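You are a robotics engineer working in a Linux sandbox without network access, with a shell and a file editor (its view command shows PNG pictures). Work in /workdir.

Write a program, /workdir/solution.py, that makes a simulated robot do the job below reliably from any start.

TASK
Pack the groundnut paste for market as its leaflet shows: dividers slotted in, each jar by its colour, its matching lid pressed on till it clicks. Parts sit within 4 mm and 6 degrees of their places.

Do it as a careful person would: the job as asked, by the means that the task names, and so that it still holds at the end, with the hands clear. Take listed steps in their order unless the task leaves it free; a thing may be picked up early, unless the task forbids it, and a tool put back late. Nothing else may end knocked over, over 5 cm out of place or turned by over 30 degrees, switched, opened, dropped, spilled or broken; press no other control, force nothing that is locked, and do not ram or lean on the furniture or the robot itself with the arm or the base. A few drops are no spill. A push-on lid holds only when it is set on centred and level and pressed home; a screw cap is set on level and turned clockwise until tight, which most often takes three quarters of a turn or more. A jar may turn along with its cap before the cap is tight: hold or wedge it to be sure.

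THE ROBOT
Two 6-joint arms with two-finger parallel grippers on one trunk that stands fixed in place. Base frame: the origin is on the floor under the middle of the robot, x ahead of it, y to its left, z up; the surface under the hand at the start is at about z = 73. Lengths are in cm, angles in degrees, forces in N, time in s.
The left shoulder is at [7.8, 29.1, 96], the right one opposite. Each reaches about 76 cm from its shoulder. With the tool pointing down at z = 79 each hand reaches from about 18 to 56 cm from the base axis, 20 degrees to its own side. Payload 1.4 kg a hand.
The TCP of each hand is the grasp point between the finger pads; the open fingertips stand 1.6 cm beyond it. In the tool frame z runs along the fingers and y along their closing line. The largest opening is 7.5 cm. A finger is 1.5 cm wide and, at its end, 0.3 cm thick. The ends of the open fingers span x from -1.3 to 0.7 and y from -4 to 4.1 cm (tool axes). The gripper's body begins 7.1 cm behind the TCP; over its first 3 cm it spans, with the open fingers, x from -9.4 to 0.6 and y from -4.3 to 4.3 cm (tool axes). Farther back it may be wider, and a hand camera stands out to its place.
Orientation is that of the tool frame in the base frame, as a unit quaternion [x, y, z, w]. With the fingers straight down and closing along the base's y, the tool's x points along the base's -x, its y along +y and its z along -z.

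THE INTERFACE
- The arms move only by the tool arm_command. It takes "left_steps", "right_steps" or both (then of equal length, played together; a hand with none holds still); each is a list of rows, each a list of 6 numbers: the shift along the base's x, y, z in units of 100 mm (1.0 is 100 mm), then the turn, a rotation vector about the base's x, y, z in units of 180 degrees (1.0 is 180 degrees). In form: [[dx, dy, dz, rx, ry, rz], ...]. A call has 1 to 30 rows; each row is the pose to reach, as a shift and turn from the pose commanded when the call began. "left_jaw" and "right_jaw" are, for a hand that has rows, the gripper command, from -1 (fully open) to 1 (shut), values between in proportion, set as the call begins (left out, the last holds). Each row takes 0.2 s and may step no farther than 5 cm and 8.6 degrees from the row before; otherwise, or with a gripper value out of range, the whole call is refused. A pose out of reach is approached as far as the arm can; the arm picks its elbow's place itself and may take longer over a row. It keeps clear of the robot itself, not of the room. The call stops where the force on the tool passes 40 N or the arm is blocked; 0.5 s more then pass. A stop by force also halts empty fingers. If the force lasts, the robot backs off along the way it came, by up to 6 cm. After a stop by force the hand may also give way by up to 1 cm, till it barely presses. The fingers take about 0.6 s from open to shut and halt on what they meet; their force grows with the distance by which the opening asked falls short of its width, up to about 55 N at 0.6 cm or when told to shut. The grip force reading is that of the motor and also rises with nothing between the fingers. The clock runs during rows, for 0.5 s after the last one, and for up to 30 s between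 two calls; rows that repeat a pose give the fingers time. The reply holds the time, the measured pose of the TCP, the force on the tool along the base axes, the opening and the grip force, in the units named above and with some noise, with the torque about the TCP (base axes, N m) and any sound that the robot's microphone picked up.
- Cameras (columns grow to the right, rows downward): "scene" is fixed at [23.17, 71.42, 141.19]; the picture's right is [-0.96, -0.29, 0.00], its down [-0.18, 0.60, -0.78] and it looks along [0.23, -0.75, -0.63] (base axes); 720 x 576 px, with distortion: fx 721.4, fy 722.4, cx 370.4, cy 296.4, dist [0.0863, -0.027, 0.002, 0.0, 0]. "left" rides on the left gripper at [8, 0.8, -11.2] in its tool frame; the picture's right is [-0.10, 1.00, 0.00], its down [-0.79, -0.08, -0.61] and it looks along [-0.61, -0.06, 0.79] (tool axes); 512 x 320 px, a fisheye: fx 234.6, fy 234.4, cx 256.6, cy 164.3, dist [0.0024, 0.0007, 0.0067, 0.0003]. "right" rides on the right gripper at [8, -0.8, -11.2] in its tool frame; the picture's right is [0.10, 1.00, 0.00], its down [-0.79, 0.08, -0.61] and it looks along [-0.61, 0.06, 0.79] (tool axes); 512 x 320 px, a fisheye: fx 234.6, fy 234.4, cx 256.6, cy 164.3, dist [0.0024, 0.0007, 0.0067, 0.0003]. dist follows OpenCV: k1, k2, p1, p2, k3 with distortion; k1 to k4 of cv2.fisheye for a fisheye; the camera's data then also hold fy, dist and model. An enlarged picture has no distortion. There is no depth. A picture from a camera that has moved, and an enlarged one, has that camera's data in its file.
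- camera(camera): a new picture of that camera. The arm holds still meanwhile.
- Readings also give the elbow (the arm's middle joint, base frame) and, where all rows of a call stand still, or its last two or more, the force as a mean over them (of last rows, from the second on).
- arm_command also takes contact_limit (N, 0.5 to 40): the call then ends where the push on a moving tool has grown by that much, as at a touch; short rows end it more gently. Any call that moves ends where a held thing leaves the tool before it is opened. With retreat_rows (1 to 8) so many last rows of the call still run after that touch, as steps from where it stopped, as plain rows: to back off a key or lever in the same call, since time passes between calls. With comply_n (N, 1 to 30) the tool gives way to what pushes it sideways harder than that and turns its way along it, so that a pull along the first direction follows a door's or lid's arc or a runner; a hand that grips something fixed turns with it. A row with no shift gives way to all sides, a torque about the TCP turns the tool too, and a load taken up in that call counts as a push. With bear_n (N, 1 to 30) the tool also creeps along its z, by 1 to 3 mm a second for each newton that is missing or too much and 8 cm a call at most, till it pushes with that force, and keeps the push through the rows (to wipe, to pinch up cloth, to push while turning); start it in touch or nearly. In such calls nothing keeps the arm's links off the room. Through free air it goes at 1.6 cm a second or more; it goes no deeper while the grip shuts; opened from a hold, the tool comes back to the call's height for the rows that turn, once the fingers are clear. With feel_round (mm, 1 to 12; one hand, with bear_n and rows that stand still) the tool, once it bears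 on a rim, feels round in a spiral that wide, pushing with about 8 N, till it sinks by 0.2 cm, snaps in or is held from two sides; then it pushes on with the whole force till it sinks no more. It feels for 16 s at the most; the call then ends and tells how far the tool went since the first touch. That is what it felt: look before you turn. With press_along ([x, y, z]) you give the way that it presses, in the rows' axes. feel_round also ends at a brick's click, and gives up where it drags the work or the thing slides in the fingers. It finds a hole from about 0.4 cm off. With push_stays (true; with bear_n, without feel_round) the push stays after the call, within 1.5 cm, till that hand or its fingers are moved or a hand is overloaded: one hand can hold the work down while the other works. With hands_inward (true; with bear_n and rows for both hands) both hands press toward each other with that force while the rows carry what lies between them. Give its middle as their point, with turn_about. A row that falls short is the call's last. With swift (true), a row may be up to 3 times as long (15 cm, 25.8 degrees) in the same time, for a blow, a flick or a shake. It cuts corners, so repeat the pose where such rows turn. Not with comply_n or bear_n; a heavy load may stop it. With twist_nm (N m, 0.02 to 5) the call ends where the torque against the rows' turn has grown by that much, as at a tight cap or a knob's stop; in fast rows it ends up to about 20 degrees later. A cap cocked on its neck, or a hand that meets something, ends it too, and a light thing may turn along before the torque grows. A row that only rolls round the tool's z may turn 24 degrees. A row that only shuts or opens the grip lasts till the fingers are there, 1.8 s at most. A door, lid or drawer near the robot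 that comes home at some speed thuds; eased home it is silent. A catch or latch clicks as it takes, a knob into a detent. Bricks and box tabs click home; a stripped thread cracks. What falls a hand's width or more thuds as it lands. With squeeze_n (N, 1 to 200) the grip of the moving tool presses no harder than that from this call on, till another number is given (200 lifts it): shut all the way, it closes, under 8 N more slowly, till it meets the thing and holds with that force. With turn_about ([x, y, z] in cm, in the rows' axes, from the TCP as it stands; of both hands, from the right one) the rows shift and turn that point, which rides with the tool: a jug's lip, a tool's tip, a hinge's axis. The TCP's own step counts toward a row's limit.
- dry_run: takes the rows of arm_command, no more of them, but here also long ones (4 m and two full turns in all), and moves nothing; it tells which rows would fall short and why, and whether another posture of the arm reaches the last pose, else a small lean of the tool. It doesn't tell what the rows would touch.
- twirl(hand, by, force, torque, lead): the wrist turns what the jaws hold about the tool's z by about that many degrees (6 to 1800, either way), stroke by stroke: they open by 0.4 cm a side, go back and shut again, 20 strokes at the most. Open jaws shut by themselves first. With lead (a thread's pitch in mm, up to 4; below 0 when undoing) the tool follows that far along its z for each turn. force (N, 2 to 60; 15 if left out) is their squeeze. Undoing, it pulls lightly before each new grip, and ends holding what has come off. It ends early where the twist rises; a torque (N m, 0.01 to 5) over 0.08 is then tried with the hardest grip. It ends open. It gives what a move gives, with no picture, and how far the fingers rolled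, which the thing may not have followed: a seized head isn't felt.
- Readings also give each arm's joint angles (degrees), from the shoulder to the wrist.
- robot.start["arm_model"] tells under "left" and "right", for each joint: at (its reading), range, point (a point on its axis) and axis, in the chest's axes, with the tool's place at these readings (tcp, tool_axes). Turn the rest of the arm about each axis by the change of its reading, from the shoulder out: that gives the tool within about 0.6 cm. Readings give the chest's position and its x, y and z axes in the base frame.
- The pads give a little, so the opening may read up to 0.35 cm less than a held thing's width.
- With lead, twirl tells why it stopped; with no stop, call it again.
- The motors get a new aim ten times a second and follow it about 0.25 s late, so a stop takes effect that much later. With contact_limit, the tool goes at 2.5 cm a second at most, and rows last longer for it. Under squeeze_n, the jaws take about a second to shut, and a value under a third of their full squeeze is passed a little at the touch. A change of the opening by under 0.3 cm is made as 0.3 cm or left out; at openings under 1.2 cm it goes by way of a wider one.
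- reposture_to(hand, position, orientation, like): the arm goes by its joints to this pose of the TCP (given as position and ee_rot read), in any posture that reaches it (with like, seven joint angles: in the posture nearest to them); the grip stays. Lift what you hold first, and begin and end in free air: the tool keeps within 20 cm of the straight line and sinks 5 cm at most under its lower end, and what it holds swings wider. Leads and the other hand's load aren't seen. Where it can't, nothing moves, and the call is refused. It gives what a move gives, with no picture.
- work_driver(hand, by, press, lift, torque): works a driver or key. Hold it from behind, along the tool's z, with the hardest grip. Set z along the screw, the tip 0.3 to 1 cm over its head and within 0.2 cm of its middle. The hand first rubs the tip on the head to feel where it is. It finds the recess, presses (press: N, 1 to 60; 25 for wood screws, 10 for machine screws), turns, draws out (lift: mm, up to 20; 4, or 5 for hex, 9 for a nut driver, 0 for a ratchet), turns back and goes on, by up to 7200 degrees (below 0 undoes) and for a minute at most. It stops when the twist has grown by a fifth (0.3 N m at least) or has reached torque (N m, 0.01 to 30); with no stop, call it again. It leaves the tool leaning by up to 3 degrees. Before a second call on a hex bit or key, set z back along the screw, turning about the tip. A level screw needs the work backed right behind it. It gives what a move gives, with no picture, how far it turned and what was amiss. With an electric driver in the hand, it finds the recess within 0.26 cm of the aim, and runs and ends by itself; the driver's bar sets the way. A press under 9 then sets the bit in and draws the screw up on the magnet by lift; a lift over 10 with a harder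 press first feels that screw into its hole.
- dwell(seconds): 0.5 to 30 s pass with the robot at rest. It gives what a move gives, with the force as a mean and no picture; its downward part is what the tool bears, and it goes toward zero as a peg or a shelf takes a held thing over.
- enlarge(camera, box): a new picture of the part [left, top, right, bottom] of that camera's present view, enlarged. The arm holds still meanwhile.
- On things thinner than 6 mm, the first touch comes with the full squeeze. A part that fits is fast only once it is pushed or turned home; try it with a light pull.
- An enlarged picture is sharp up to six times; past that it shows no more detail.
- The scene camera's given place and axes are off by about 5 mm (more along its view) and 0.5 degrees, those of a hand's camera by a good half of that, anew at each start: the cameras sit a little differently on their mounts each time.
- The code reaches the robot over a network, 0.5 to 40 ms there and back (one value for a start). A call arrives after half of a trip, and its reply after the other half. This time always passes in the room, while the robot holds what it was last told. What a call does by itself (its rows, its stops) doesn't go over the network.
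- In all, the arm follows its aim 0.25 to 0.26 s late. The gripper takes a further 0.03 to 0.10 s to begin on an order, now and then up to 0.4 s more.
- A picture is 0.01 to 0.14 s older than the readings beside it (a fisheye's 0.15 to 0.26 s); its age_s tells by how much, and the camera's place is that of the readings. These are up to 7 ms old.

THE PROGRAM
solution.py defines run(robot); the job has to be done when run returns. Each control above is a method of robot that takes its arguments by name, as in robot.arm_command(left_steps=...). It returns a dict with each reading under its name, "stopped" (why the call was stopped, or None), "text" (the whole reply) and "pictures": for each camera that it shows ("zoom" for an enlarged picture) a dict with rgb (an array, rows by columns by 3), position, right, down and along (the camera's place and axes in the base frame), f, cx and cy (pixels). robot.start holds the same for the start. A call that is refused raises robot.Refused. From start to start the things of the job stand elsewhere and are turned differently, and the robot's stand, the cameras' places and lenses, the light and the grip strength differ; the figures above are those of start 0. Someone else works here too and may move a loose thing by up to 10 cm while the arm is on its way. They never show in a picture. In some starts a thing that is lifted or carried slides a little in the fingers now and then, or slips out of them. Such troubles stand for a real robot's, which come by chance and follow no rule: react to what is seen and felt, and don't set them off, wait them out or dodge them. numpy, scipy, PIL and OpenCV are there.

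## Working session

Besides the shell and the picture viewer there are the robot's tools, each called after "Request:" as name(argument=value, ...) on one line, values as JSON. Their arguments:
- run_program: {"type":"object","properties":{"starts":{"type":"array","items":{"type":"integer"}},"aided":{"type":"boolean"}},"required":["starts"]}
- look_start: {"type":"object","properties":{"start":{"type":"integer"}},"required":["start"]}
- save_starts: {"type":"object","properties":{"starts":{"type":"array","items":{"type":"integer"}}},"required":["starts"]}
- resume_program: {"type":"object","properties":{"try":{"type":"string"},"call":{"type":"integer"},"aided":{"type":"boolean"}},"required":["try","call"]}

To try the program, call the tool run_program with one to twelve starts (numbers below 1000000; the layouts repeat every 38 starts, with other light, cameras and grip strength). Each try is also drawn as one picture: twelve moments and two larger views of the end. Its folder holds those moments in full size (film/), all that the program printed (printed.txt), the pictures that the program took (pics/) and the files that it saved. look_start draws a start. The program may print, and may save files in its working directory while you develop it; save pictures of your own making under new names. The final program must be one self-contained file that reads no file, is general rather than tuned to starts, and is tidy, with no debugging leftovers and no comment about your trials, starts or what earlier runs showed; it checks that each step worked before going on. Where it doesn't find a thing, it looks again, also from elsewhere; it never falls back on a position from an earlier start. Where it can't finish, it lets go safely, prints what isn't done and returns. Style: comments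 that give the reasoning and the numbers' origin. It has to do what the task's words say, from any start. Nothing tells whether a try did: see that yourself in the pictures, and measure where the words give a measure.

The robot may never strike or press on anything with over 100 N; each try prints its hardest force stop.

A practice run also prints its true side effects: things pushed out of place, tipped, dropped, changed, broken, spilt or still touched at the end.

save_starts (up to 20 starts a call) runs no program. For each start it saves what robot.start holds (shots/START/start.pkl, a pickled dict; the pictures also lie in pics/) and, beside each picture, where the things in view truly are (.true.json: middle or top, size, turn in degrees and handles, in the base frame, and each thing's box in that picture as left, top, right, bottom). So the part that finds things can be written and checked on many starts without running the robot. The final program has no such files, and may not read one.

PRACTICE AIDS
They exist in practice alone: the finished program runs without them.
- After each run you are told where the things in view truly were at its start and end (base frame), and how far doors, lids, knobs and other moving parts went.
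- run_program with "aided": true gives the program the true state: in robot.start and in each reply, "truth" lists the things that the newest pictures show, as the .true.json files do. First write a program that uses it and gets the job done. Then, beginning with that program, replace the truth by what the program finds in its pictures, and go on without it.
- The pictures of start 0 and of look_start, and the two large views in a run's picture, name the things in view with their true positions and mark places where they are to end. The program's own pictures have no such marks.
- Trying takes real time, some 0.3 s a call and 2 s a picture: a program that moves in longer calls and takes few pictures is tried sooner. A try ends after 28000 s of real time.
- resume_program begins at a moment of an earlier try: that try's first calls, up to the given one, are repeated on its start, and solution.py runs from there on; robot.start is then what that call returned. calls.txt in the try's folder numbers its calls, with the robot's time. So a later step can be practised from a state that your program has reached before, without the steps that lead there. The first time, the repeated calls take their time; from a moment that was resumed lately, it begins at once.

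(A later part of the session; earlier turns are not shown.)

View /workdir/runs/069_start377/film.png

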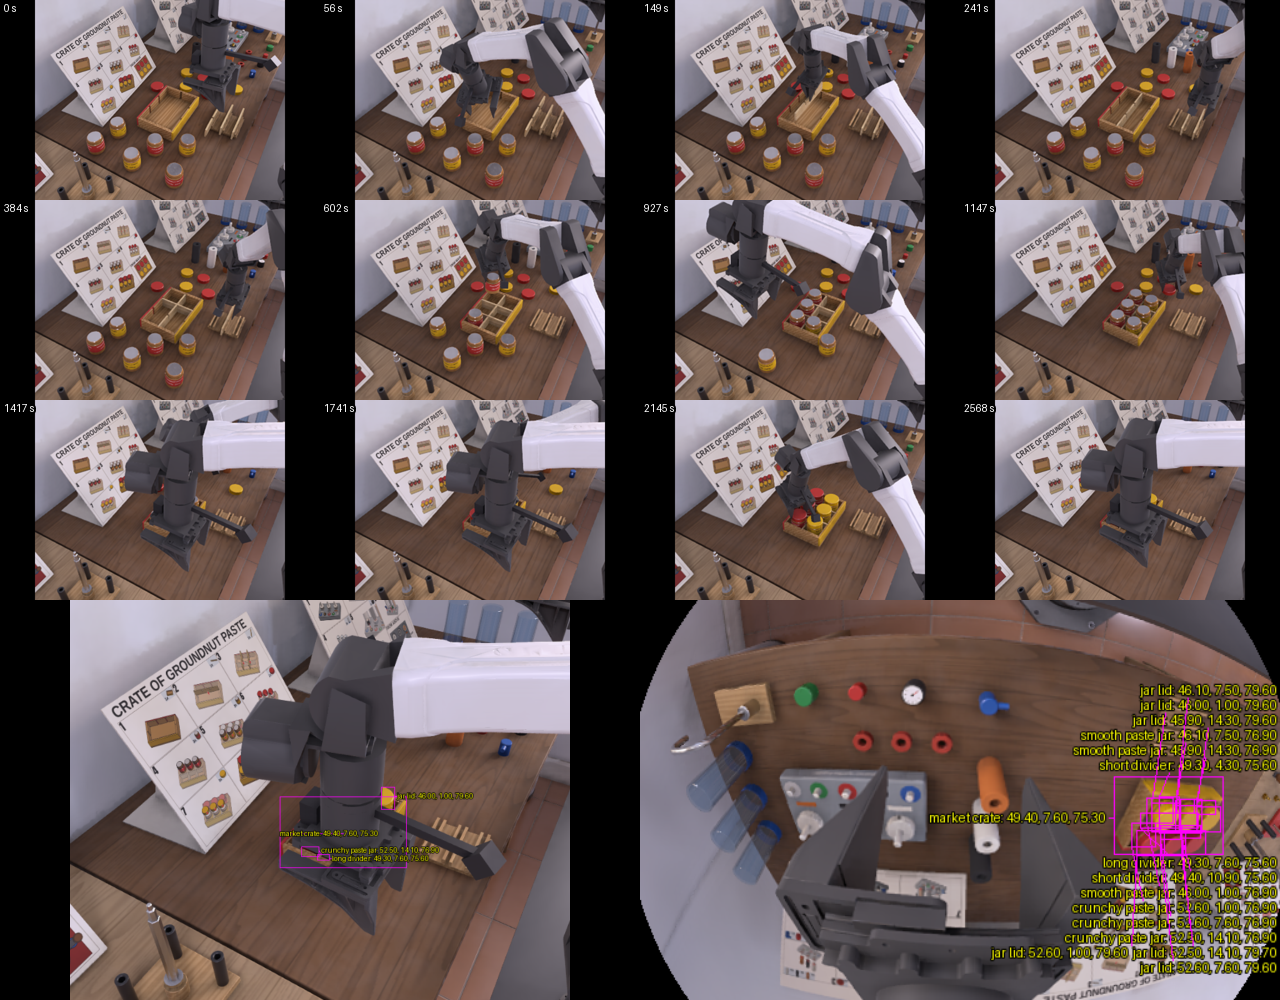

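Request:
run_program(starts=[378,379,380,381,382,383,384,385,386,387,388,391])

```text
start 378: the program ran to its end; ended at 1966 s after 954 calls; force stops 0; side effects: none; picture: runs/070_start378/film.png
truly, at the start (base frame, cm): market crate middle [56.0, -5.0, 75.3], turned -89.0 degrees; long divider middle [40.7, 4.0, 75.6], turned -105.0 degrees; short divider middle [32.6, 6.2, 75.6], turned -105.0 degrees; short divider middle [36.6, 5.1, 75.6], turned -105.0 degrees; smooth paste jar middle [69.1, 8.8, 76.1], turned 19.0 degrees; smooth paste jar middle [56.8, 22.8, 76.1], turned -5.0 degrees; smooth paste jar middle [49.8, 12.4, 76.1], turned -126.0 degrees; crunchy paste jar middle [69.5, 17.6, 76.1], turned 68.0 degrees; crunchy paste jar middle [59.0, 11.3, 76.1], turned 1.0 degrees; crunchy paste jar middle [45.7, 23.0, 76.1], turned -59.0 degrees; jar lid middle [72.5, -33.5, 73.8], turned -118.0 degrees; jar lid middle [53.4, -20.7, 73.8], turned -5.0 degrees; jar lid middle [44.8, -32.9, 73.8], turned 45.0 degrees; jar lid middle [68.4, -24.0, 73.8], turned 160.0 degrees; jar lid middle [55.4, -32.4, 73.8], turned 17.0 degrees; jar lid middle [38.5, -14.1, 73.8], turned -8.0 degrees
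truly, at the end (base frame, cm): market crate middle [53.3, -6.6, 75.3], turned -94.0 degrees; long divider middle [53.3, -6.6, 75.6], turned -94.0 degrees; short divider middle [53.0, -10.0, 75.6], turned 176.0 degrees; short divider middle [53.5, -3.4, 75.6], turned 176.0 degrees; smooth paste jar middle [49.3, -13.0, 76.9], turned -14.0 degrees; smooth paste jar middle [50.4, 0.1, 76.9], turned -43.0 degrees; smooth paste jar middle [50.0, -6.4, 76.9], turned -154.0 degrees; crunchy paste jar middle [56.2, -13.4, 76.9], turned 39.0 degrees; crunchy paste jar middle [57.0, -0.3, 76.9], turned -25.0 degrees; crunchy paste jar middle [56.5, -6.8, 76.9], turned -89.0 degrees; jar lid middle [50.0, -6.4, 79.6], turned -81.0 degrees; jar lid middle [50.4, 0.1, 79.7], turned -84.0 degrees; jar lid middle [49.3, -13.0, 79.6], turned 73.0 degrees; jar lid middle [57.0, -0.3, 79.6], turned -173.0 degrees; jar lid middle [56.5, -6.8, 79.6], turned 46.0 degrees; jar lid middle [56.2, -13.4, 79.6], turned -15.0 degrees
The crate is packed.

start 379: the program ran to its end; ended at 1826 s after 917 calls; force stops 0; side effects: none; picture: runs/070_start379/film.png
truly, at the start (base frame, cm): market crate middle [48.1, 5.8, 75.3], turned -86.0 degrees; long divider middle [34.8, 4.4, 75.6], turned -104.0 degrees; short divider middle [26.7, 6.4, 75.6], turned -104.0 degrees; short divider middle [30.7, 5.4, 75.6], turned -104.0 degrees; smooth paste jar middle [55.4, 24.6, 76.1], turned -101.0 degrees; smooth paste jar middle [47.1, 31.2, 76.1], turned 174.0 degrees; smooth paste jar middle [33.3, 22.7, 76.1], turned 70.0 degrees; crunchy paste jar middle [68.0, 36.2, 76.1], turned -71.0 degrees; crunchy paste jar middle [47.2, 22.2, 76.1], turned -96.0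 degrees; crunchy paste jar middle [37.5, 31.6, 76.1], turned -60.0 degrees; jar lid middle [57.8, -23.7, 73.8], turned -148.0 degrees; jar lid middle [43.8, -12.8, 73.8], turned 34.0 degrees; jar lid middle [24.1, -8.2, 73.8], turned -8.0 degrees; jar lid middle [53.0, -13.4, 73.8], turned -79.0 degrees; jar lid middle [34.0, -22.2, 73.8], turned -48.0 degrees; jar lid middle [32.8, -12.0, 73.8], turned 0.0 degrees
truly, at the end (base frame, cm): market crate middle [47.0, 6.5, 75.3], turned -83.0 degrees; long divider middle [46.9, 6.5, 75.6], turned -83.0 degrees; short divider middle [47.4, 3.2, 75.6], turned -172.0 degrees; short divider middle [46.5, 9.7, 75.6], turned 7.0 degrees; smooth paste jar middle [43.6, 6.0, 76.9], turned -127.0 degrees; smooth paste jar middle [44.5, -0.5, 76.9], turned 131.0 degrees; smooth paste jar middle [42.7, 12.7, 76.9], turned 48.0 degrees; crunchy paste jar middle [51.1, 0.3, 76.9], turned -110.0 degrees; crunchy paste jar middle [50.4, 6.9, 76.9], turned -110.0 degrees; crunchy paste jar middle [49.5, 13.5, 76.9], turned -98.0 degrees; jar lid middle [44.5, -0.5, 79.6], turned 176.0 degrees; jar lid middle [43.6, 6.0, 79.6], turned 49.0 degrees; jar lid middle [42.7, 12.7, 79.6], turned -68.0 degrees; jar lid middle [51.1, 0.3, 79.6], turned -86.0 degrees; jar lid middle [49.5, 13.5, 79.6], turned -7.0 degrees; jar lid middle [50.4, 6.9, 79.6], turned 30.0 degrees
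Trouble: the left arm was stopped: out of reach.
Trouble: the yellow lid has turned in the fingers.
The crate is packed.

start 380: the program ran to its end; ended at 1972 s after 999 calls; force stops 0; side effects: none; picture: runs/070_start380/film.png
truly, at the start (base frame, cm): market crate middle [51.3, 2.2, 75.3], turned -89.0 degrees; long divider middle [37.0, 2.7, 75.6], turned -72.0 degrees; short divider middle [29.0, 0.0, 75.6], turned -72.0 degrees; short divider middle [33.0, 1.4, 75.6], turned -72.0 degrees; smooth paste jar middle [61.7, 19.0, 76.1], turned -107.0 degrees; smooth paste jar middle [51.1, 30.3, 76.1], turned 172.0 degrees; smooth paste jar middle [37.3, 16.7, 76.1], turned -86.0 degrees; crunchy paste jar middle [63.3, 27.7, 76.1], turned 46.0 degrees; crunchy paste jar middle [51.9, 17.4, 76.1], turned -91.0 degrees; crunchy paste jar middle [39.0, 26.3, 76.1], turned -55.0 degrees; jar lid middle [61.2, -25.3, 73.8], turned 93.0 degrees; jar lid middle [53.5, -14.3, 73.8], turned -56.0 degrees; jar lid middle [38.3, -29.6, 73.8], turned -174.0 degrees; jar lid middle [63.3, -14.6, 73.8], turned 36.0 degrees; jar lid middle [46.6, -25.4, 73.8], turned 96.0 degrees; jar lid middle [36.2, -14.7, 73.8], turned -122.0 degrees
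truly, at the end (base frame, cm): market crate middle [51.0, 2.2, 75.3], turned -90.0 degrees; long divider middle [51.0, 2.2, 75.6], turned -90.0 degrees; short divider middle [50.9, -1.2, 75.6], turned 0.0 degrees; short divider middle [51.0, 5.5, 75.6], turned 0.0 degrees; smooth paste jar middle [47.6, -4.6, 76.9], turned -148.0 degrees; smooth paste jar middle [47.8, 8.7, 76.9], turned 124.0 degrees; smooth paste jar middle [47.7, 2.1, 76.9], turned -102.0 degrees; crunchy paste jar middle [54.3, -4.7, 76.9], turned -1.0 degrees; crunchy paste jar middle [54.3, 2.2, 76.9], turned -110.0 degrees; crunchy paste jar middle [54.2, 8.9, 76.9], turned -94.0 degrees; jar lid middle [47.8, 8.7, 79.6], turned 131.0 degrees; jar lid middle [47.6, -4.6, 79.7], turned -98.0 degrees; jar lid middle [47.7, 2.1, 79.6], turned -136.0 degrees; jar lid middle [54.3, 2.2, 79.6], turned 53.0 degrees; jar lid middle [54.3, -4.7, 79.6], turned 83.0 degrees; jar lid middle [54.2, 8.9, 79.7], turned -120.0 degrees
The crate is packed.

start 381: the program ran to its end; ended at 2083 s after 1072 calls; force stops 0; side effects: none; picture: runs/070_start381/film.png
truly, at the start (base frame, cm): market crate middle [51.5, -8.5, 75.3], turned -90.0 degrees; long divider middle [38.1, -6.8, 75.6], turned -104.0 degrees; short divider middle [29.9, -4.8, 75.6], turned -104.0 degrees; short divider middle [34.0, -5.8, 75.6], turned -104.0 degrees; smooth paste jar middle [56.3, 7.3, 76.1], turned -15.0 degrees; smooth paste jar middle [47.0, 16.6, 76.1], turned -83.0 degrees; smooth paste jar middle [36.6, 7.9, 76.1], turned 12.0 degrees; crunchy paste jar middle [65.2, 14.3, 76.1], turned -107.0 degrees; crunchy paste jar middle [46.9, 9.1, 76.1], turned 95.0 degrees; crunchy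 paste jar middle [38.3, 17.9, 76.1], turned -64.0 degrees; jar lid middle [68.7, -39.6, 73.8], turned 142.0 degrees; jar lid middle [48.1, -24.1, 73.8], turned 166.0 degrees; jar lid middle [32.3, -34.4, 73.8], turned 100.0 degrees; jar lid middle [60.2, -25.8, 73.8], turned 70.0 degrees; jar lid middle [56.2, -36.2, 73.8], turned 14.0 degrees; jar lid middle [36.0, -22.2, 73.8], turned 1.0 degrees
truly, at the end (base frame, cm): market crate middle [49.7, -8.9, 75.3], turned -94.0 degrees; long divider middle [49.8, -8.9, 75.6], turned -94.0 degrees; short divider middle [50.1, -5.6, 75.6], turned 176.0 degrees; short divider middle [49.5, -12.2, 75.6], turned 176.0 degrees; smooth paste jar middle [46.4, -8.7, 76.9], turned -48.0 degrees; smooth paste jar middle [46.9, -2.1, 76.9], turned -138.0 degrees; smooth paste jar middle [46.0, -15.2, 76.9], turned 8.0 degrees; crunchy paste jar middle [53.5, -2.6, 76.9], turned -139.0 degrees; crunchy paste jar middle [52.4, -15.9, 76.9], turned 102.0 degrees; crunchy paste jar middle [52.9, -9.1, 76.9], turned -113.0 degrees; jar lid middle [46.9, -2.1, 79.6], turned 171.0 degrees; jar lid middle [46.4, -8.7, 79.6], turned -157.0 degrees; jar lid middle [46.0, -15.2, 79.6], turned 139.0 degrees; jar lid middle [53.5, -2.6, 79.6], turned 72.0 degrees; jar lid middle [52.9, -9.1, 79.6], turned 34.0 degrees; jar lid middle [52.4, -15.8, 79.7], turned 13.0 degrees
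Trouble: the right arm was stopped: stopped in row 10 (right hand): the held thing left the tool; the commanded pose is now the measured one.
The crate is packed.

start 382: the program ran to its end; ended at 2082 s after 1066 calls; force stops 0; side effects: none; picture: runs/070_start382/film.png
truly, at the start (base frame, cm): market crate middle [55.8, -10.1, 75.3], turned -89.0 degrees; long divider middle [45.2, -8.3, 75.6], turned -89.0 degrees; short divider middle [36.8, -8.4, 75.6], turned -89.0 degrees; short divider middle [41.0, -8.3, 75.6], turned -89.0 degrees; smooth paste jar middle [67.3, 6.6, 76.1], turned -162.0 degrees; smooth paste jar middle [55.5, 17.1, 76.1], turned -84.0 degrees; smooth paste jar middle [42.0, 7.7, 76.1], turned -59.0 degrees; crunchy paste jar middle [69.7, 16.1, 76.1], turned -168.0 degrees; crunchy paste jar middle [58.8, 8.0, 76.1], turned -75.0 degrees; crunchy paste jar middle [46.4, 16.7, 76.1], turned -51.0 degrees; jar lid middle [68.7, -34.7, 73.8], turned 174.0 degrees; jar lid middle [55.8, -26.2, 73.8], turned -1.0 degrees; jar lid middle [40.5, -34.0, 73.8], turned -1.0 degrees; jar lid middle [68.9, -23.6, 73.8], turned -20.0 degrees; jar lid middle [58.6, -33.9, 73.8], turned 94.0 degrees; jar lid middle [38.6, -23.2, 73.8], turned 176.0 degrees
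truly, at the end (base frame, cm): market crate middle [52.8, -10.5, 75.3], turned -90.0 degrees; long divider middle [52.8, -10.5, 75.6], turned -90.0 degrees; short divider middle [52.8, -13.8, 75.6], turned 180.0 degrees; short divider middle [52.8, -7.2, 75.6], turned 180.0 degrees; smooth paste jar middle [49.4, -10.4, 76.9], turned 161.0 degrees; smooth paste jar middle [49.5, -3.7, 76.9], turned -131.0 degrees; smooth paste jar middle [49.4, -17.2, 76.9], turned -47.0 degrees; crunchy paste jar middle [56.2, -17.1, 76.9], turned -166.0 degrees; crunchy paste jar middle [56.2, -4.1, 76.9], turned -99.0 degrees; crunchy paste jar middle [56.0, -10.5, 76.9], turned -56.0 degrees; jar lid middle [49.5, -3.7, 79.7], turned -171.0 degrees; jar lid middle [49.4, -17.2, 79.6], turned 24.0 degrees; jar lid middle [49.4, -10.4, 79.6], turned 17.0 degrees; jar lid middle [56.2, -4.1, 79.6], turned -3.0 degrees; jar lid middle [56.0, -10.5, 79.6], turned 132.0 degrees; jar lid middle [56.2, -17.1, 79.6], turned 178.0 degrees
Trouble: the yellow jar is not where it was.
The crate is packed.

start 383: the program ran to its end; ended at 1732 s after 862 calls; force stops 0; side effects: none; picture: runs/070_start383/film.png
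truly, at the start (base frame, cm): market crate middle [48.6, 1.6, 75.3], turned -93.0 degrees; long divider middle [31.2, 0.1, 75.6], turned -58.0 degrees; short divider middle [24.1, -4.2, 75.6], turned -58.0 degrees; short divider middle [27.7, -2.0, 75.6], turned -58.0 degrees; smooth paste jar middle [62.5, 20.9, 76.1], turned 156.0 degrees; smooth paste jar middle [44.5, 26.9, 76.1], turned -85.0 degrees; smooth paste jar middle [30.3, 20.0, 76.1], turned -36.0 degrees; crunchy paste jar middle [53.5, 26.9, 76.1], turned -110.0 degrees; crunchy paste jar middle [48.4, 18.4, 76.1], turned 114.0 degrees; crunchy paste jar middle [36.6, 28.5, 76.1], turned -174.0 degrees; jar lid middle [55.2, -29.3, 73.8], turned 49.0 degrees; jar lid middle [44.3, -14.3, 73.8], turned 5.0 degrees; jar lid middle [32.5, -27.5, 73.8], turned -172.0 degrees; jar lid middle [53.1, -16.4, 73.8], turned 11.0 degrees; jar lid middle [45.0, -26.7, 73.8], turned -15.0 degrees; jar lid middle [31.6, -15.8, 73.8], turned 16.0 degrees
truly, at the end (base frame, cm): market crate middle [48.3, 1.9, 75.3], turned -95.0 degrees; long divider middle [48.3, 1.9, 75.6], turned -95.0 degrees; short divider middle [48.6, 5.3, 75.6], turned 175.0 degrees; short divider middle [48.0, -1.4, 75.6], turned 175.0 degrees; smooth paste jar middle [44.5, -4.2, 76.9], turned 110.0 degrees; smooth paste jar middle [45.5, 8.8, 76.9], turned -129.0 degrees; smooth paste jar middle [45.1, 2.2, 76.9], turned -27.0 degrees; crunchy paste jar middle [51.7, 1.5, 76.9], turned -149.0 degrees; crunchy paste jar middle [51.2, -4.9, 76.9], turned 75.0 degrees; crunchy paste jar middle [52.2, 8.1, 76.9], turned 141.0 degrees; jar lid middle [45.1, 2.2, 79.6], turned 54.0 degrees; jar lid middle [45.5, 8.8, 79.6], turned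 36.0 degrees; jar lid middle [44.5, -4.2, 79.7], turned -143.0 degrees; jar lid middle [51.7, 1.5, 79.6], turned 30.0 degrees; jar lid middle [51.2, -4.9, 79.6], turned 10.0 degrees; jar lid middle [52.2, 8.1, 79.6], turned 22.0 degrees
The crate is packed.

start 384: the program ran to its end; ended at 1785 s after 917 calls; force stops 0; side effects: none; picture: runs/070_start384/film.png
truly, at the start (base frame, cm): market crate middle [46.5, 11.5, 75.3], turned -90.0 degrees; long divider middle [34.4, 13.2, 75.6], turned -102.0 degrees; short divider middle [26.1, 14.9, 75.6], turned -102.0 degrees; short divider middle [30.2, 14.1, 75.6], turned -102.0 degrees; smooth paste jar middle [58.6, 28.1, 76.1], turned 115.0 degrees; smooth paste jar middle [44.8, 36.9, 76.1], turned -91.0 degrees; smooth paste jar middle [36.3, 29.0, 76.1], turned -64.0 degrees; crunchy paste jar middle [54.1, 36.6, 76.1], turned -106.0 degrees; crunchy paste jar middle [49.4, 28.3, 76.1], turned -14.0 degrees; crunchy paste jar middle [26.1, 28.3, 76.1], turned -68.0 degrees; jar lid middle [64.5, -18.6, 73.8], turned 176.0 degrees; jar lid middle [53.2, -9.3, 73.8], turned -47.0 degrees; jar lid middle [24.2, -10.8, 73.8], turned -23.0 degrees; jar lid middle [59.1, 2.6, 73.8], turned -121.0 degrees; jar lid middle [43.0, -11.2, 73.8], turned 36.0 degrees; jar lid middle [29.0, -2.3, 73.8], turned 78.0 degrees
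truly, at the end (base frame, cm): market crate middle [46.0, 11.8, 75.3], turned -91.0 degrees; long divider middle [46.0, 11.8, 75.6], turned -91.0 degrees; short divider middle [46.0, 8.5, 75.6], turned -1.0 degrees; short divider middle [46.1, 15.1, 75.6], turned -1.0 degrees; smooth paste jar middle [42.8, 18.5, 76.9], turned 71.0 degrees; smooth paste jar middle [42.7, 5.2, 76.9], turned -135.0 degrees; smooth paste jar middle [42.7, 11.7, 76.9], turned -106.0 degrees; crunchy paste jar middle [49.2, 5.2, 76.9], turned -140.0 degrees; crunchy paste jar middle [49.5, 18.3, 76.9], turned -54.0 degrees; crunchy paste jar middle [49.2, 11.8, 76.9], turned -40.0 degrees; jar lid middle [42.7, 11.7, 79.6], turned -137.0 degrees; jar lid middle [42.7, 5.2, 79.6], turned -57.0 degrees; jar lid middle [42.7, 18.5, 79.7], turned 24.0 degrees; jar lid middle [49.5, 18.3, 79.6], turned -109.0 degrees; jar lid middle [49.2, 5.2, 79.6], turned 49.0 degrees; jar lid middle [49.2, 11.8, 79.6], turned 100.0 degrees
The crate is packed.

start 385: the program ran to its end; ended at 1826 s after 932 calls; force stops 0; side effects: none; picture: runs/070_start385/film.png
truly, at the start (base frame, cm): market crate middle [51.5, 11.5, 75.3], turned -90.0 degrees; long divider middle [39.1, 12.9, 75.6], turned -102.0 degrees; short divider middle [30.9, 14.7, 75.6], turned -102.0 degrees; short divider middle [35.0, 13.8, 75.6], turned -102.0 degrees; smooth paste jar middle [64.4, 24.3, 76.1], turned -116.0 degrees; smooth paste jar middle [49.5, 36.9, 76.1], turned -85.0 degrees; smooth paste jar middle [38.6, 27.5, 76.1], turned -88.0 degrees; crunchy paste jar middle [58.6, 34.0, 76.1], turned -145.0 degrees; crunchy paste jar middle [47.4, 28.5, 76.1], turned -72.0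 degrees; crunchy paste jar middle [37.5, 35.5, 76.1], turned -109.0 degrees; jar lid middle [62.8, -13.7, 73.8], turned -1.0 degrees; jar lid middle [51.5, -8.3, 73.8], turned -63.0 degrees; jar lid middle [36.0, -16.7, 73.8], turned -104.0 degrees; jar lid middle [62.9, -5.5, 73.8], turned -85.0 degrees; jar lid middle [49.3, -19.4, 73.8], turned 155.0 degrees; jar lid middle [34.8, -5.3, 73.8], turned 40.0 degrees
truly, at the end (base frame, cm): market crate middle [49.7, 11.8, 75.3], turned -91.0 degrees; long divider middle [49.7, 11.8, 75.6], turned -91.0 degrees; short divider middle [49.7, 8.5, 75.6], turned -1.0 degrees; short divider middle [49.8, 15.1, 75.6], turned -1.0 degrees; smooth paste jar middle [46.3, 5.2, 76.9], turned -152.0 degrees; smooth paste jar middle [46.4, 18.4, 76.9], turned -134.0 degrees; smooth paste jar middle [46.5, 11.8, 76.9], turned -125.0 degrees; crunchy paste jar middle [53.0, 5.1, 76.9], turned 171.0 degrees; crunchy paste jar middle [52.9, 11.9, 76.9], turned -105.0 degrees; crunchy paste jar middle [53.2, 18.2, 76.9], turned -156.0 degrees; jar lid middle [46.5, 11.8, 79.6], turned 28.0 degrees; jar lid middle [46.3, 5.2, 79.7], turned -60.0 degrees; jar lid middle [46.4, 18.4, 79.6], turned -51.0 degrees; jar lid middle [53.2, 18.2, 79.6], turned -56.0 degrees; jar lid middle [53.0, 5.1, 79.6], turned -155.0 degrees; jar lid middle [52.9, 11.9, 79.6], turned 61.0 degrees
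Trouble: the red jar is not where it was.
The crate is packed.

start 386: the program ran to its end; ended at 273 s after 142 calls; force stops 0; side effects: none; picture: runs/070_start386/film.png
truly, at the start (base frame, cm): market crate middle [39.7, 12.0, 75.3], turned -87.0 degrees; long divider middle [26.0, 10.4, 75.6], turned -80.0 degrees; short divider middle [17.7, 9.0, 75.6], turned -80.0 degrees; short divider middle [21.8, 9.7, 75.6], turned -80.0 degrees; smooth paste jar middle [55.0, 14.1, 76.1], turned 172.0 degrees; smooth paste jar middle [40.6, 35.7, 76.1], turned -85.0 degrees; smooth paste jar middle [26.2, 25.5, 76.1], turned -31.0 degrees; crunchy paste jar middle [54.4, 24.5, 76.1], turned 58.0 degrees; crunchy paste jar middle [40.6, 27.8, 76.1], turned -83.0 degrees; crunchy paste jar middle [26.7, 34.5, 76.1], turned -77.0 degrees; jar lid middle [52.2, -14.8, 73.8], turned -61.0 degrees; jar lid middle [36.3, -3.9, 73.8], turned -91.0 degrees; jar lid middle [32.0, -14.1, 73.8], turned 92.0 degrees; jar lid middle [55.5, -4.7, 73.8], turned -154.0 degrees; jar lid middle [40.1, -11.4, 73.8], turned -6.0 degrees; jar lid middle [26.1, -5.9, 73.8], turned -85.0 degrees
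truly, at the end (base frame, cm): market crate middle [39.3, 11.9, 75.3], turned -87.0 degrees; long divider middle [39.4, 11.8, 75.6], turned -87.0 degrees; short divider middle [21.4, 7.6, 75.6], turned -81.0 degrees; short divider middle [25.6, 8.3, 75.6], turned -81.0 degrees; smooth paste jar middle [55.0, 14.1, 76.1], turned 172.0 degrees; smooth paste jar middle [40.6, 35.7, 76.1], turned -85.0 degrees; smooth paste jar middle [26.2, 25.5, 76.1], turned -31.0 degrees; crunchy paste jar middle [54.4, 24.5, 76.1], turned 58.0 degrees; crunchy paste jar middle [40.6, 27.8, 76.1], turned -83.0 degrees; crunchy paste jar middle [26.7, 34.5, 76.1], turned -77.0 degrees; jar lid middle [52.2, -14.8, 73.8], turned -61.0 degrees; jar lid middle [36.3, -3.9, 73.8], turned -91.0 degrees; jar lid middle [32.0, -14.1, 73.8], turned 92.0 degrees; jar lid middle [55.5, -4.7, 73.8], turned -154.0 degrees; jar lid middle [40.1, -11.4, 73.8], turned -6.0 degrees; jar lid middle [26.1, -5.9, 73.8], turned -85.0 degrees
Trouble: the short divider needs another hold.
Trouble: no hold of the short divider reaches its place.
Trouble: no hold of the short divider reaches its place.
Trouble: no hold of the short divider reaches its place.
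Trouble: no hold of the short divider reaches its place.
Trouble: no hold of the short divider reaches its place.
Trouble: no hold of the short divider reaches its place.
Trouble: no hold of the short divider reaches its place.
Trouble: no hold of the short divider reaches its place.
Trouble: no hold of the short divider reaches its place.
Trouble: no hold of the short divider reaches its place.
Trouble: no hold of the short divider reaches its place.
Gave up: the step of the short dividers does not succeed. Not done: short dividers, red jars, yellow jars, red lids, yellow lids

start 387: the program ran to its end; ended at 1989 s after 1008 calls; force stops 0; side effects: none; picture: runs/070_start387/film.png
truly, at the start (base frame, cm): market crate middle [56.2, -9.5, 75.3], turned -90.0 degrees; long divider middle [41.6, -7.7, 75.6], turned -99.0 degrees; short divider middle [33.2, -6.5, 75.6], turned -99.0 degrees; short divider middle [37.4, -7.1, 75.6], turned -99.0 degrees; smooth paste jar middle [64.2, 6.5, 76.1], turned 8.0 degrees; smooth paste jar middle [62.0, 16.4, 76.1], turned -86.0 degrees; smooth paste jar middle [44.6, 7.6, 76.1], turned -73.0 degrees; crunchy paste jar middle [71.9, 21.5, 76.1], turned 112.0 degrees; crunchy paste jar middle [55.1, 6.3, 76.1], turned -100.0 degrees; crunchy paste jar middle [36.1, 15.4, 76.1], turned -68.0 degrees; jar lid middle [63.3, -30.0, 73.8], turned -71.0 degrees; jar lid middle [53.3, -27.2, 73.8], turned -4.0 degrees; jar lid middle [45.7, -36.6, 73.8], turned -178.0 degrees; jar lid middle [68.6, -14.7, 73.8], turned -168.0 degrees; jar lid middle [55.6, -39.2, 73.8], turned -84.0 degrees; jar lid middle [42.0, -26.7, 73.8], turned 122.0 degrees
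truly, at the end (base frame, cm): market crate middle [54.6, -10.5, 75.3], turned -88.0 degrees; long divider middle [54.5, -10.6, 75.6], turned -88.0 degrees; short divider middle [54.7, -13.8, 75.6], turned -178.0 degrees; short divider middle [54.4, -7.2, 75.6], turned -178.0 degrees; smooth paste jar middle [51.2, -10.7, 76.9], turned -18.0 degrees; smooth paste jar middle [51.0, -3.9, 76.9], turned -113.0 degrees; smooth paste jar middle [51.5, -17.5, 76.9], turned -71.0 degrees; crunchy paste jar middle [58.0, -10.4, 76.9], turned 81.0 degrees; crunchy paste jar middle [57.6, -3.9, 76.9], turned -75.0 degrees; crunchy paste jar middle [58.0, -17.1, 76.9], turned -83.0 degrees; jar lid middle [51.0, -3.9, 79.6], turned -88.0 degrees; jar lid middle [51.2, -10.7, 79.6], turned -4.0 degrees; jar lid middle [51.5, -17.5, 79.6], turned -175.0 degrees; jar lid middle [58.0, -10.4, 79.6], turned -150.0 degrees; jar lid middle [57.6, -3.9, 79.6], turned 34.0 degrees; jar lid middle [58.0, -17.1, 79.6], turned 141.0 degrees
Trouble: the red jar needs another hold.
Trouble: the yellow jar has turned in the fingers.
The crate is packed.

start 388: the program ran to its end; ended at 1884 s after 951 calls; force stops 0; side effects: none; picture: runs/070_start388/film.png
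truly, at the start (base frame, cm): market crate middle [45.1, 11.8, 75.3], turned -89.0 degrees; long divider middle [31.8, 11.1, 75.6], turned -70.0 degrees; short divider middle [23.9, 8.3, 75.6], turned -70.0 degrees; short divider middle [27.9, 9.7, 75.6], turned -70.0 degrees; smooth paste jar middle [59.0, 28.4, 76.1], turned 62.0 degrees; smooth paste jar middle [48.6, 37.6, 76.1], turned 139.0 degrees; smooth paste jar middle [31.6, 27.3, 76.1], turned 69.0 degrees; crunchy paste jar middle [58.9, 38.4, 76.1], turned -4.0 degrees; crunchy paste jar middle [48.3, 28.4, 76.1], turned 99.0 degrees; crunchy paste jar middle [29.7, 36.4, 76.1], turned 159.0 degrees; jar lid middle [58.0, -17.8, 73.8], turned 120.0 degrees; jar lid middle [46.6, -5.6, 73.8], turned 3.0 degrees; jar lid middle [30.3, -16.8, 73.8], turned 14.0 degrees; jar lid middle [59.7, -8.6, 73.8], turned 159.0 degrees; jar lid middle [47.5, -15.2, 73.8], turned 127.0 degrees; jar lid middle [37.5, -7.6, 73.8], turned 15.0 degrees
truly, at the end (base frame, cm): market crate middle [44.3, 12.6, 75.3], turned -87.0 degrees; long divider middle [44.2, 12.7, 75.6], turned -87.0 degrees; short divider middle [44.3, 9.3, 75.6], turned -177.0 degrees; short divider middle [44.1, 16.0, 75.6], turned 2.0 degrees; smooth paste jar middle [41.4, 5.8, 76.9], turned 12.0 degrees; smooth paste jar middle [40.7, 19.0, 76.9], turned 96.0 degrees; smooth paste jar middle [41.2, 12.4, 76.9], turned 35.0 degrees; crunchy paste jar middle [47.7, 12.7, 76.9], turned -43.0 degrees; crunchy paste jar middle [47.9, 6.3, 76.9], turned 61.0 degrees; crunchy paste jar middle [47.2, 19.4, 76.9], turned 33.0 degrees; jar lid middle [41.2, 12.4, 79.6], turned 167.0 degrees; jar lid middle [40.7, 19.0, 79.6], turned 28.0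 degrees; jar lid middle [41.4, 5.8, 79.6], turned 72.0 degrees; jar lid middle [47.2, 19.4, 79.6], turned -159.0 degrees; jar lid middle [47.9, 6.3, 79.6], turned 168.0 degrees; jar lid middle [47.7, 12.7, 79.6], turned 44.0 degrees
Trouble: the yellow jar is not where it was.
The crate is packed.

start 391: the program ran to its end; ended at 1774 s after 893 calls; force stops 0; side effects: none; picture: runs/070_start391/film.png
truly, at the start (base frame, cm): market crate middle [50.4, 2.1, 75.3], turned 1.0 degrees; long divider middle [31.3, 14.6, 75.6], turned -84.0 degrees; short divider middle [23.0, 13.7, 75.6], turned -84.0 degrees; short divider middle [27.2, 14.1, 75.6], turned -84.0 degrees; smooth paste jar middle [60.6, 15.8, 76.1], turned 70.0 degrees; smooth paste jar middle [43.8, 31.1, 76.1], turned -75.0 degrees; smooth paste jar middle [39.8, 18.7, 76.1], turned 27.0 degrees; crunchy paste jar middle [63.2, 28.1, 76.1], turned 171.0 degrees; crunchy paste jar middle [54.4, 26.1, 76.1], turned 110.0 degrees; crunchy paste jar middle [33.0, 29.8, 76.1], turned 63.0 degrees; jar lid middle [59.9, -23.6, 73.8], turned 120.0 degrees; jar lid middle [34.7, -0.8, 73.8], turned -2.0 degrees; jar lid middle [26.5, -16.1, 73.8], turned 31.0 degrees; jar lid middle [54.2, -12.2, 73.8], turned 54.0 degrees; jar lid middle [38.2, -22.1, 73.8], turned -128.0 degrees; jar lid middle [22.8, -0.7, 73.8], turned -4.0 degrees
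truly, at the end (base frame, cm): market crate middle [49.1, 3.0, 75.3], turned 0.0 degrees; long divider middle [49.1, 3.1, 75.6], turned 0.0 degrees; short divider middle [45.7, 3.0, 75.6], turned -90.0 degrees; short divider middle [52.5, 3.0, 75.6], turned -90.0 degrees; smooth paste jar middle [55.8, -0.3, 76.9], turned 34.0 degrees; smooth paste jar middle [49.1, -0.2, 76.9], turned -130.0 degrees; smooth paste jar middle [42.6, -0.4, 76.9], turned 8.0 degrees; crunchy paste jar middle [55.7, 6.3, 76.9], turned 125.0 degrees; crunchy paste jar middle [49.0, 6.4, 76.9], turned 67.0 degrees; crunchy paste jar middle [42.4, 6.4, 76.9], turned 16.0 degrees; jar lid middle [49.1, -0.2, 79.6], turned 147.0 degrees; jar lid middle [55.8, -0.3, 79.6], turned 16.0 degrees; jar lid middle [42.6, -0.4, 79.6], turned 75.0 degrees; jar lid middle [49.0, 6.4, 79.6], turned 74.0 degrees; jar lid middle [42.4, 6.4, 79.6], turned -123.0 degrees; jar lid middle [55.7, 6.3, 79.6], turned -36.0 degrees
The crate is packed.
```

View /workdir/runs/070_start386/film.png

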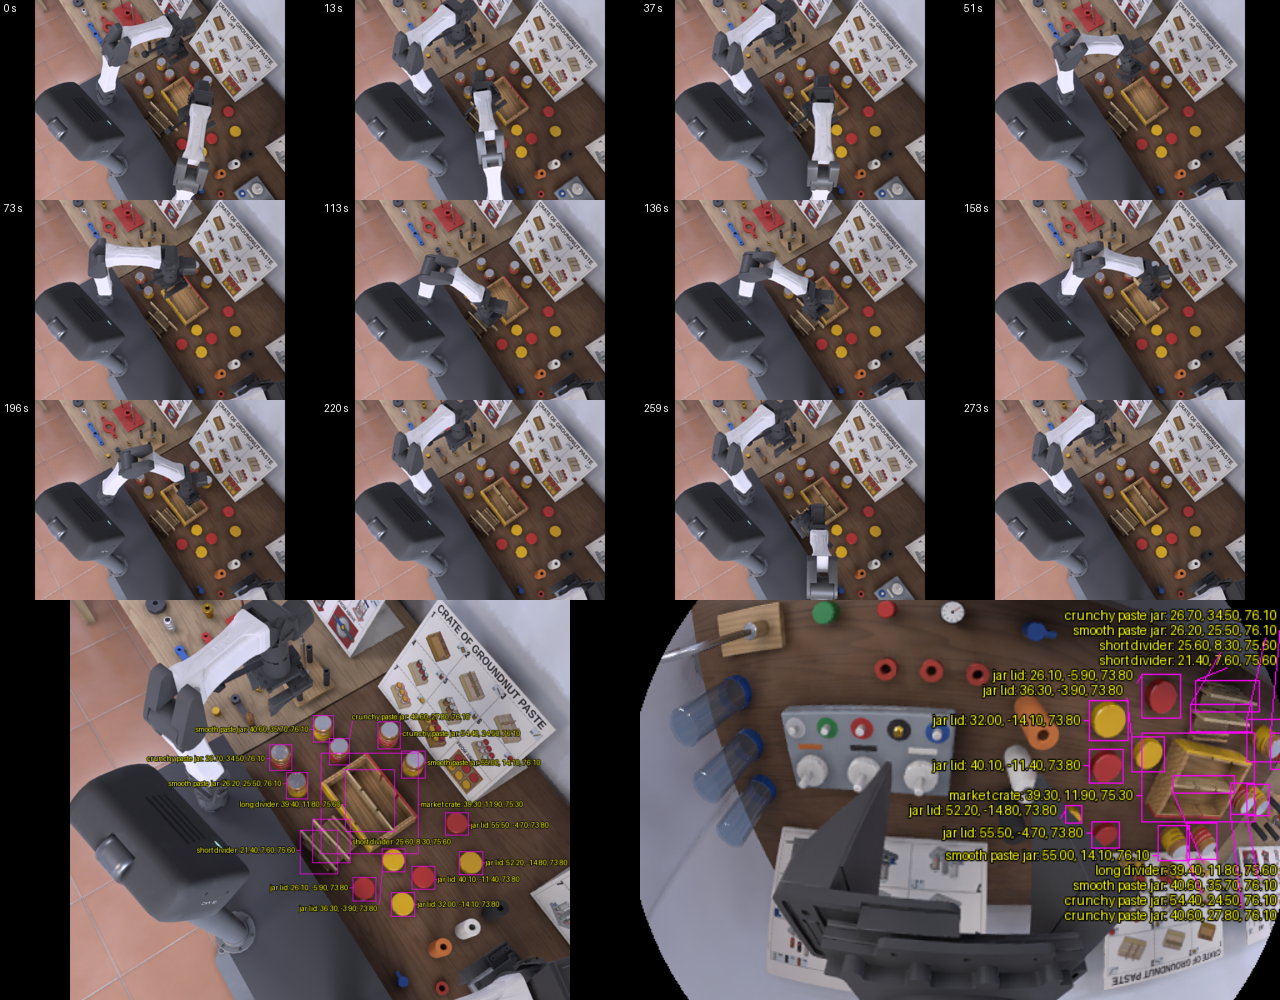

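```bash
cd /workdir/dev; cat src/60_plan.py; cat res.sh mk.sh
```

```text
# ---------------------------------------------------------------------------
# Choosing grasps
# ---------------------------------------------------------------------------

# Per kind: the height of the fingertips over its foot, its width there, and the
# openings to take it and to let it go in the crate.
TIP, WIDTH, TAKE, LEAVE = ({kind: numbers[i] for kind, numbers in {
    "long": (1.6, BOARD, 3.6, 1.8),
    "short": (1.6, BOARD, 3.6, 1.8),
    "jar": (3.9, 2 * JAR_R, FULL_OPENING, 6.1),
    "inverted": (3.9, 2 * JAR_R, FULL_OPENING, FULL_OPENING),
    "fallen": (1.4, 2 * JAR_R, FULL_OPENING, FULL_OPENING),
    "lid": (0.45, 2 * LID_R, FULL_OPENING, 6.2),
    "capped": (LID_SEAT + 0.45, 2 * LID_R, 6.6, 6.2),
    "wall": (2.4, WALL + LINER, 3.0, 2.2),
}.items()} for i in range(4))
# Where along a divider it may be taken; a short one has the long one under its middle.
# For a fallen jar this is how far to one side: beside a wall, a finger may roll it into the middle.
# For a standing one it is how much higher: with the fingers on its neck, the camera may clear the crate.
ALONG = {"long": (0.0, -5.0, -7.0), "short": (-2.6,), "fallen": (0.0, -0.7, 0.7, -1.4, 1.4, -1.9, 1.9), "jar": (0.0, 1.2)}
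# A lean adds reach, but lowers the camera behind the fingers toward the table. Leaning back keeps it off the slab.
TILTS = (-22, -12, -3, 5, 12, 19, 26, 32, 37, 41, 45, 49, 53, 57, 61, 65)
# To turn a jar by a right angle, the hand has to lean far one way and then the other.
TURNING_TILTS = (-44, -36, -28, -20, -12, 20, 28, 36, 44, 52)
RELAY_COST = 1.4


@functools.cache
def hand_points(opening):
    """Balls that cover a hand, in tool axes: centres and radii. The first 72 are the fingers."""
    levels = np.array([(1.55, -0.4, 0.25), (0.6, -1.3, 0.45), (-0.35, -2.2, 0.6), (-1.3, -3.1, 0.8),
                       (-3.3, -5.6, 1.6), (-5.3, -8.0, 2.4)])
    balls = [(x, s * (opening / 2 + y), z, 0.1 if z > -2 else 0.4) for s in (-1, 1) for z, back, thick in levels
             for x in (0.65, (0.65 + back) / 2, back) for y in (0, thick)]
    half = max(3.7, opening / 2 + 2.0)
    balls += [(x, y, z, 0.6) for x in (0.9, -4.2, -9.4) for y in np.linspace(-half, half, 5) for z in (-6.4, -10)]
    balls += [(4, 0, -11.5, 1.2), (8.2, -0.8, -11.5, 2.0), (8.2, 0.8, -11.5, 2.0), (-4.4, 0, -15, 4.0)]
    return np.array(balls)[:, :3], np.array(balls)[:, 3]


def fingertip(R):
    """The lowest point of shut fingers whose axes are R, in those axes."""
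    points = hand_points(0)[0][:72]
    heights = points @ R[2]
    return points[heights < heights.min() + 0.01].mean(0)


def distance(points, things):
    """How far each point lies from the nearest of the things."""
    gaps = np.full(len(points), np.inf)
    for thing in things:
        local = apply(inv(thing.T), points)
        for solid in thing.hull:
            gaps = np.minimum(gaps, solid.distance(local))
    return gaps


def berth(points, radii):
    """The least gap between these balls and the robot's slab or its shoulders."""
    slab = (points[:, ::2] - (SLAB_X, SLAB_Z)).max(1)
    shoulders = norm(abs(points[:, :2]) - shoulder(1)[:2], axis=1) - SHOULDER_R
    return (np.minimum(slab, shoulders) - radii).min()


def room(points, radii, things):
    """The least gap between these balls and the things, the table or the robot."""
    return min((np.minimum(distance(points, things), points[:, 2] - TABLE) - radii).min(), berth(points, radii))


def trespass(bench, points, radii, y):
    """How far these balls stand out sideways beyond where the job's things are, and a thing at y.

    The neighbours' things, which the map lacks, stand as little as 4.5 cm beyond the outermost.
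    """
    sides = np.r_[bench.zone[:, 1], y]
    return max(0, (points[:, 1] + radii).max() - sides.max() - 4, sides.min() - 4 - (points[:, 1] - radii).min())


def blind(arm, tool, T):
    """Whether the slab hides a thing at T from the camera of a hand at this pose."""
    eye = (tool @ arm.mount)[:3, 3]
    return SLAB_MASK.hit(eye, unit(T[None, :3, 3] + UP - eye))[0][0] < np.inf


class Hold:
    """How a hand has a thing at one place. Its key is what a carry keeps; see `all_keys`."""

    def __init__(self, kind, key, heading, cost=np.inf):
        self.kind, self.key, self.heading, self.cost = kind, key, heading, cost
        self.arm, self.tilt, self.along = key[:3]

    def tool(self, T):
        """The tool's pose for the thing standing at T."""
        heading = self.heading
        if self.kind not in ROUND:
            heading += (yaw_of(T) - heading + 45) % 90 - 45
        # A lying jar is pinched on the hand's side of its middle, where the hand will be above it once it stands.
        if self.kind == "fallen":
            R, back = attitude(heading, self.tilt), 1.1 * np.sign(self.tilt) * abs(cos(heading - yaw_of(T)))
            return pose(apply(T, UP * (JAR_R - 0.3)) + turn(2, heading) @ (-back, self.along, 0) - R @ PINCH, R)
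        # The pinch lies 0.8 cm beyond the TCP, and the fingertips' corner is their lowest point.
        spot = apply(T, UP * TIP[self.kind]) + UP * (1.55 * cos(self.tilt) + 0.65 * sin(abs(self.tilt)))
        spot += self.along * (UP if self.kind == "jar" else toward(heading))
        return pose(spot - toward(heading) * 0.8 * sin(self.tilt), attitude(heading, self.tilt))


def all_keys(arms, kind):
    """The arm, its lean, the place along the thing and, on a fallen jar, the heading counted from its mouth."""
    keys = list(itertools.product(arms, TURNING_TILTS if kind in UPSET else TILTS, ALONG.get(kind, (0.0,))))
    if kind == "fallen":
        # It is short enough to be taken by its ends, too.
        return [(*key, facing) for key in keys for facing in range(0, 360, 180 if key[2] else 90)]
    # The neck is only worth it for a hand that lies flat.
    return [key for key in keys if not (kind == "jar" and key[2] and key[1] < 41)]


def best_holds(bench, thing, T, opening, keys=None):
    """For each key, the cheapest hold of the thing at T."""
    points, radii = hand_points(opening)
    # A thing may have been seen a few millimetres too low.
    T = raised(T, max(0, TABLE - T[2, 3]))
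    others = [other for other in bench.things if other is not thing and norm(other.T[:2, 3] - T[:2, 3]) < 45]
    itself, best = Thing(thing.kind, T, thing.colour), {}
    for key in all_keys(bench.arms, thing.kind) if keys is None else keys:
        arm, tilt, along, *facing = key
        outward = bearing(T[:3, 3] - shoulder(arm.side))
        headings = outward + np.arange(-90, 91, 10) if thing.kind in ROUND else yaw_of(T) + np.array(facing or (0, 180))
        ranked = []
        for heading in headings:
            hold = Hold(thing.kind, key, heading)
            tool = hold.tool(T)
            slack = min(arm.slack(tool), arm.slack(raised(tool, 7)))
            if slack > 0:
                # From a lean of 28 degrees on, the camera looks too flat to judge distance well; a lid's seat needs that most.
                flatness = max(0, tilt - 28) / (4 if T[2, 3] > TABLE + RIM else 10)
                strain = abs(tilt - 15) / 25 + flatness + abs(along) / (15 if thing.kind in LENGTH else 1.1)
                ranked.append((strain + abs(wrap(heading - outward)) / 120 + max(0, 15 - slack) / 6, hold, tool))
        for strain, hold, tool in sorted(ranked, key=lambda entry: entry[0]):
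            if key in best and strain >= best[key].cost:
                break
            placed = apply(tool, points)
            free = min(room(placed[:72], radii[:72], others) + 0.3, room(placed[72:], radii[72:], others + [itself]))
            # The robot shuns its own body by its readings, which may be 2 cm off.
            hold.cost = (strain + 3 * max(0, 0.6 - free) + max(0, 2 - berth(placed, radii))
                         + 0.6 * trespass(bench, placed, radii, T[1, 3])
                         + 1.5 * (blind(arm, tool, T) + bench.failed(tool, points)))
            if free > 0.1 and (key not in best or hold.cost < best[key].cost):
                best[key] = hold
    return best


def opening_for(thing):
    """Among the jars in the crate there is no room to open fully."""
    return TAKE["capped" if thing.carrier and thing.kind in ROUND else thing.kind]


def easiest(holds):
    return min(holds.values(), key=lambda hold: hold.cost)


def cheapest(takes, leaves):
    """The best carry between two places, as (cost, hold to take, hold to leave)."""
    pairs = [(takes[key].cost + leaves[key].cost, takes[key], leaves[key]) for key in takes if key in leaves]
    return min(pairs, key=lambda pair: pair[0], default=(np.inf, None, None))


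def free_spots(bench, thing):
    """Places among the job's things with room to set a jar or lid down, the handiest for both arms first."""
    points, fence = GROUND[::4, ::4].reshape(-1, 3), ConvexHull(bench.zone).equations
    points = points[((points[:, :2] @ fence[:, :2].T + fence[:, 2]).max(1) < 0)
                    & (distance(points + UP, [other for other in bench.things if other is not thing]) > JAR_R + 2.2)]
    while len(points):
        spot = points[norm(points[:, :2] - (42, 0), axis=1).argmin()]
        points = points[norm(points - spot, axis=1) > 5]
        yield flat(*spot)


def relay(bench, thing, takes, leaves=None):
    """The best spot on the table at which to change the hold: (cost, hold to take, hold to leave, spot).

    With no seat to go on to, the spot has to suit a time when the crate is full.
    """
    ways = [(np.inf, None, None, None)]
    with bench.only(bench.things + ([] if leaves else [Thing("load", bench.crate.T)])):
        for spot in itertools.islice(free_spots(bench, thing), 14):
            halfway = best_holds(bench, thing, spot, FULL_OPENING)
            cost, first, second = cheapest(takes, halfway)
            if first:
                # Setting down on the bare table needs little care.
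                cost -= 0.7 * second.cost
                ways.append((cost + (cheapest(halfway, leaves)[0] if leaves else easiest(halfway).cost), first, second, spot))
            if sum(way[0] < np.inf for way in ways) == 4:
                break
    return min(ways, key=lambda way: way[0])


def route(bench, thing, takes, leaves):
    """The best next carry toward a seat: (hold to take, hold to leave, spot on the table or None for the seat)."""
    cost, first, second = cheapest(takes, leaves)
    if thing.kind in ROUND and leaves and cost > easiest(takes).cost + easiest(leaves).cost + RELAY_COST + 0.5:
        detour, *way = relay(bench, thing, takes, leaves)
        if detour + RELAY_COST < cost:
            return way
    if not first:
        raise Trouble(f"no hold of the {thing} reaches its place")
    return first, second, None
#!/bin/bash
# res.sh nsteps run_start:call ... : build a solution that resumes from the snapshot whose clock matches; nsteps 0 = fetching only
N=$1; shift; D=""
for x in "$@"; do r=${x%:*}; c=${x#*:}; t=$(sed -n "${c}p" /workdir/runs/$r/calls.txt | cut -d' ' -f2); D="$D$t:'/workdir/runs/$r/s$c.pkl',"; done
cat > /workdir/dev/x_res.py <<F
def _r(robot):
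    D={$D};b=unsnap(robot,D[min(D,key=lambda t:abs(t-robot.start['clock']))])
    for l in [t for t in b.all('lid') if t.seat is not None]:
        j=min(b.all('jar'),key=lambda j:gap(j.seat,l.seat)[0]);c=Thing('capped',j.T,j.colour,b.crate);c.seat=j.seat
        b.things=[t for t in b.things if t not in(l,j)]+[c]
    for t in b.packed():
        if t.kind not in ROUND: t.T=b.crate.T@t.seat
    if not $N: globals()['advance']=lambda b,*a:(put_aside(b,next(a for a in b.arms if a.held)) and False) if any(a.held for a in b.arms) else not fetch_far_thing(b)
    try:
        for st in [st for st in STEPS if b.open_seats(st[0],st[2]) and b.loose(st[0],st[1])][:$N or 1]: pack(b,*st)
    except Trouble as t: print('Not finished',t)
    for a in b.arms: park(a)
run=guarded(_r)
F
/workdir/dev/mk.sh dbg.py x_res.py
#!/bin/bash
cd /workdir/dev; cat src/*.py "$@" > ../solution.py; python3 -m py_compile ../solution.py
```

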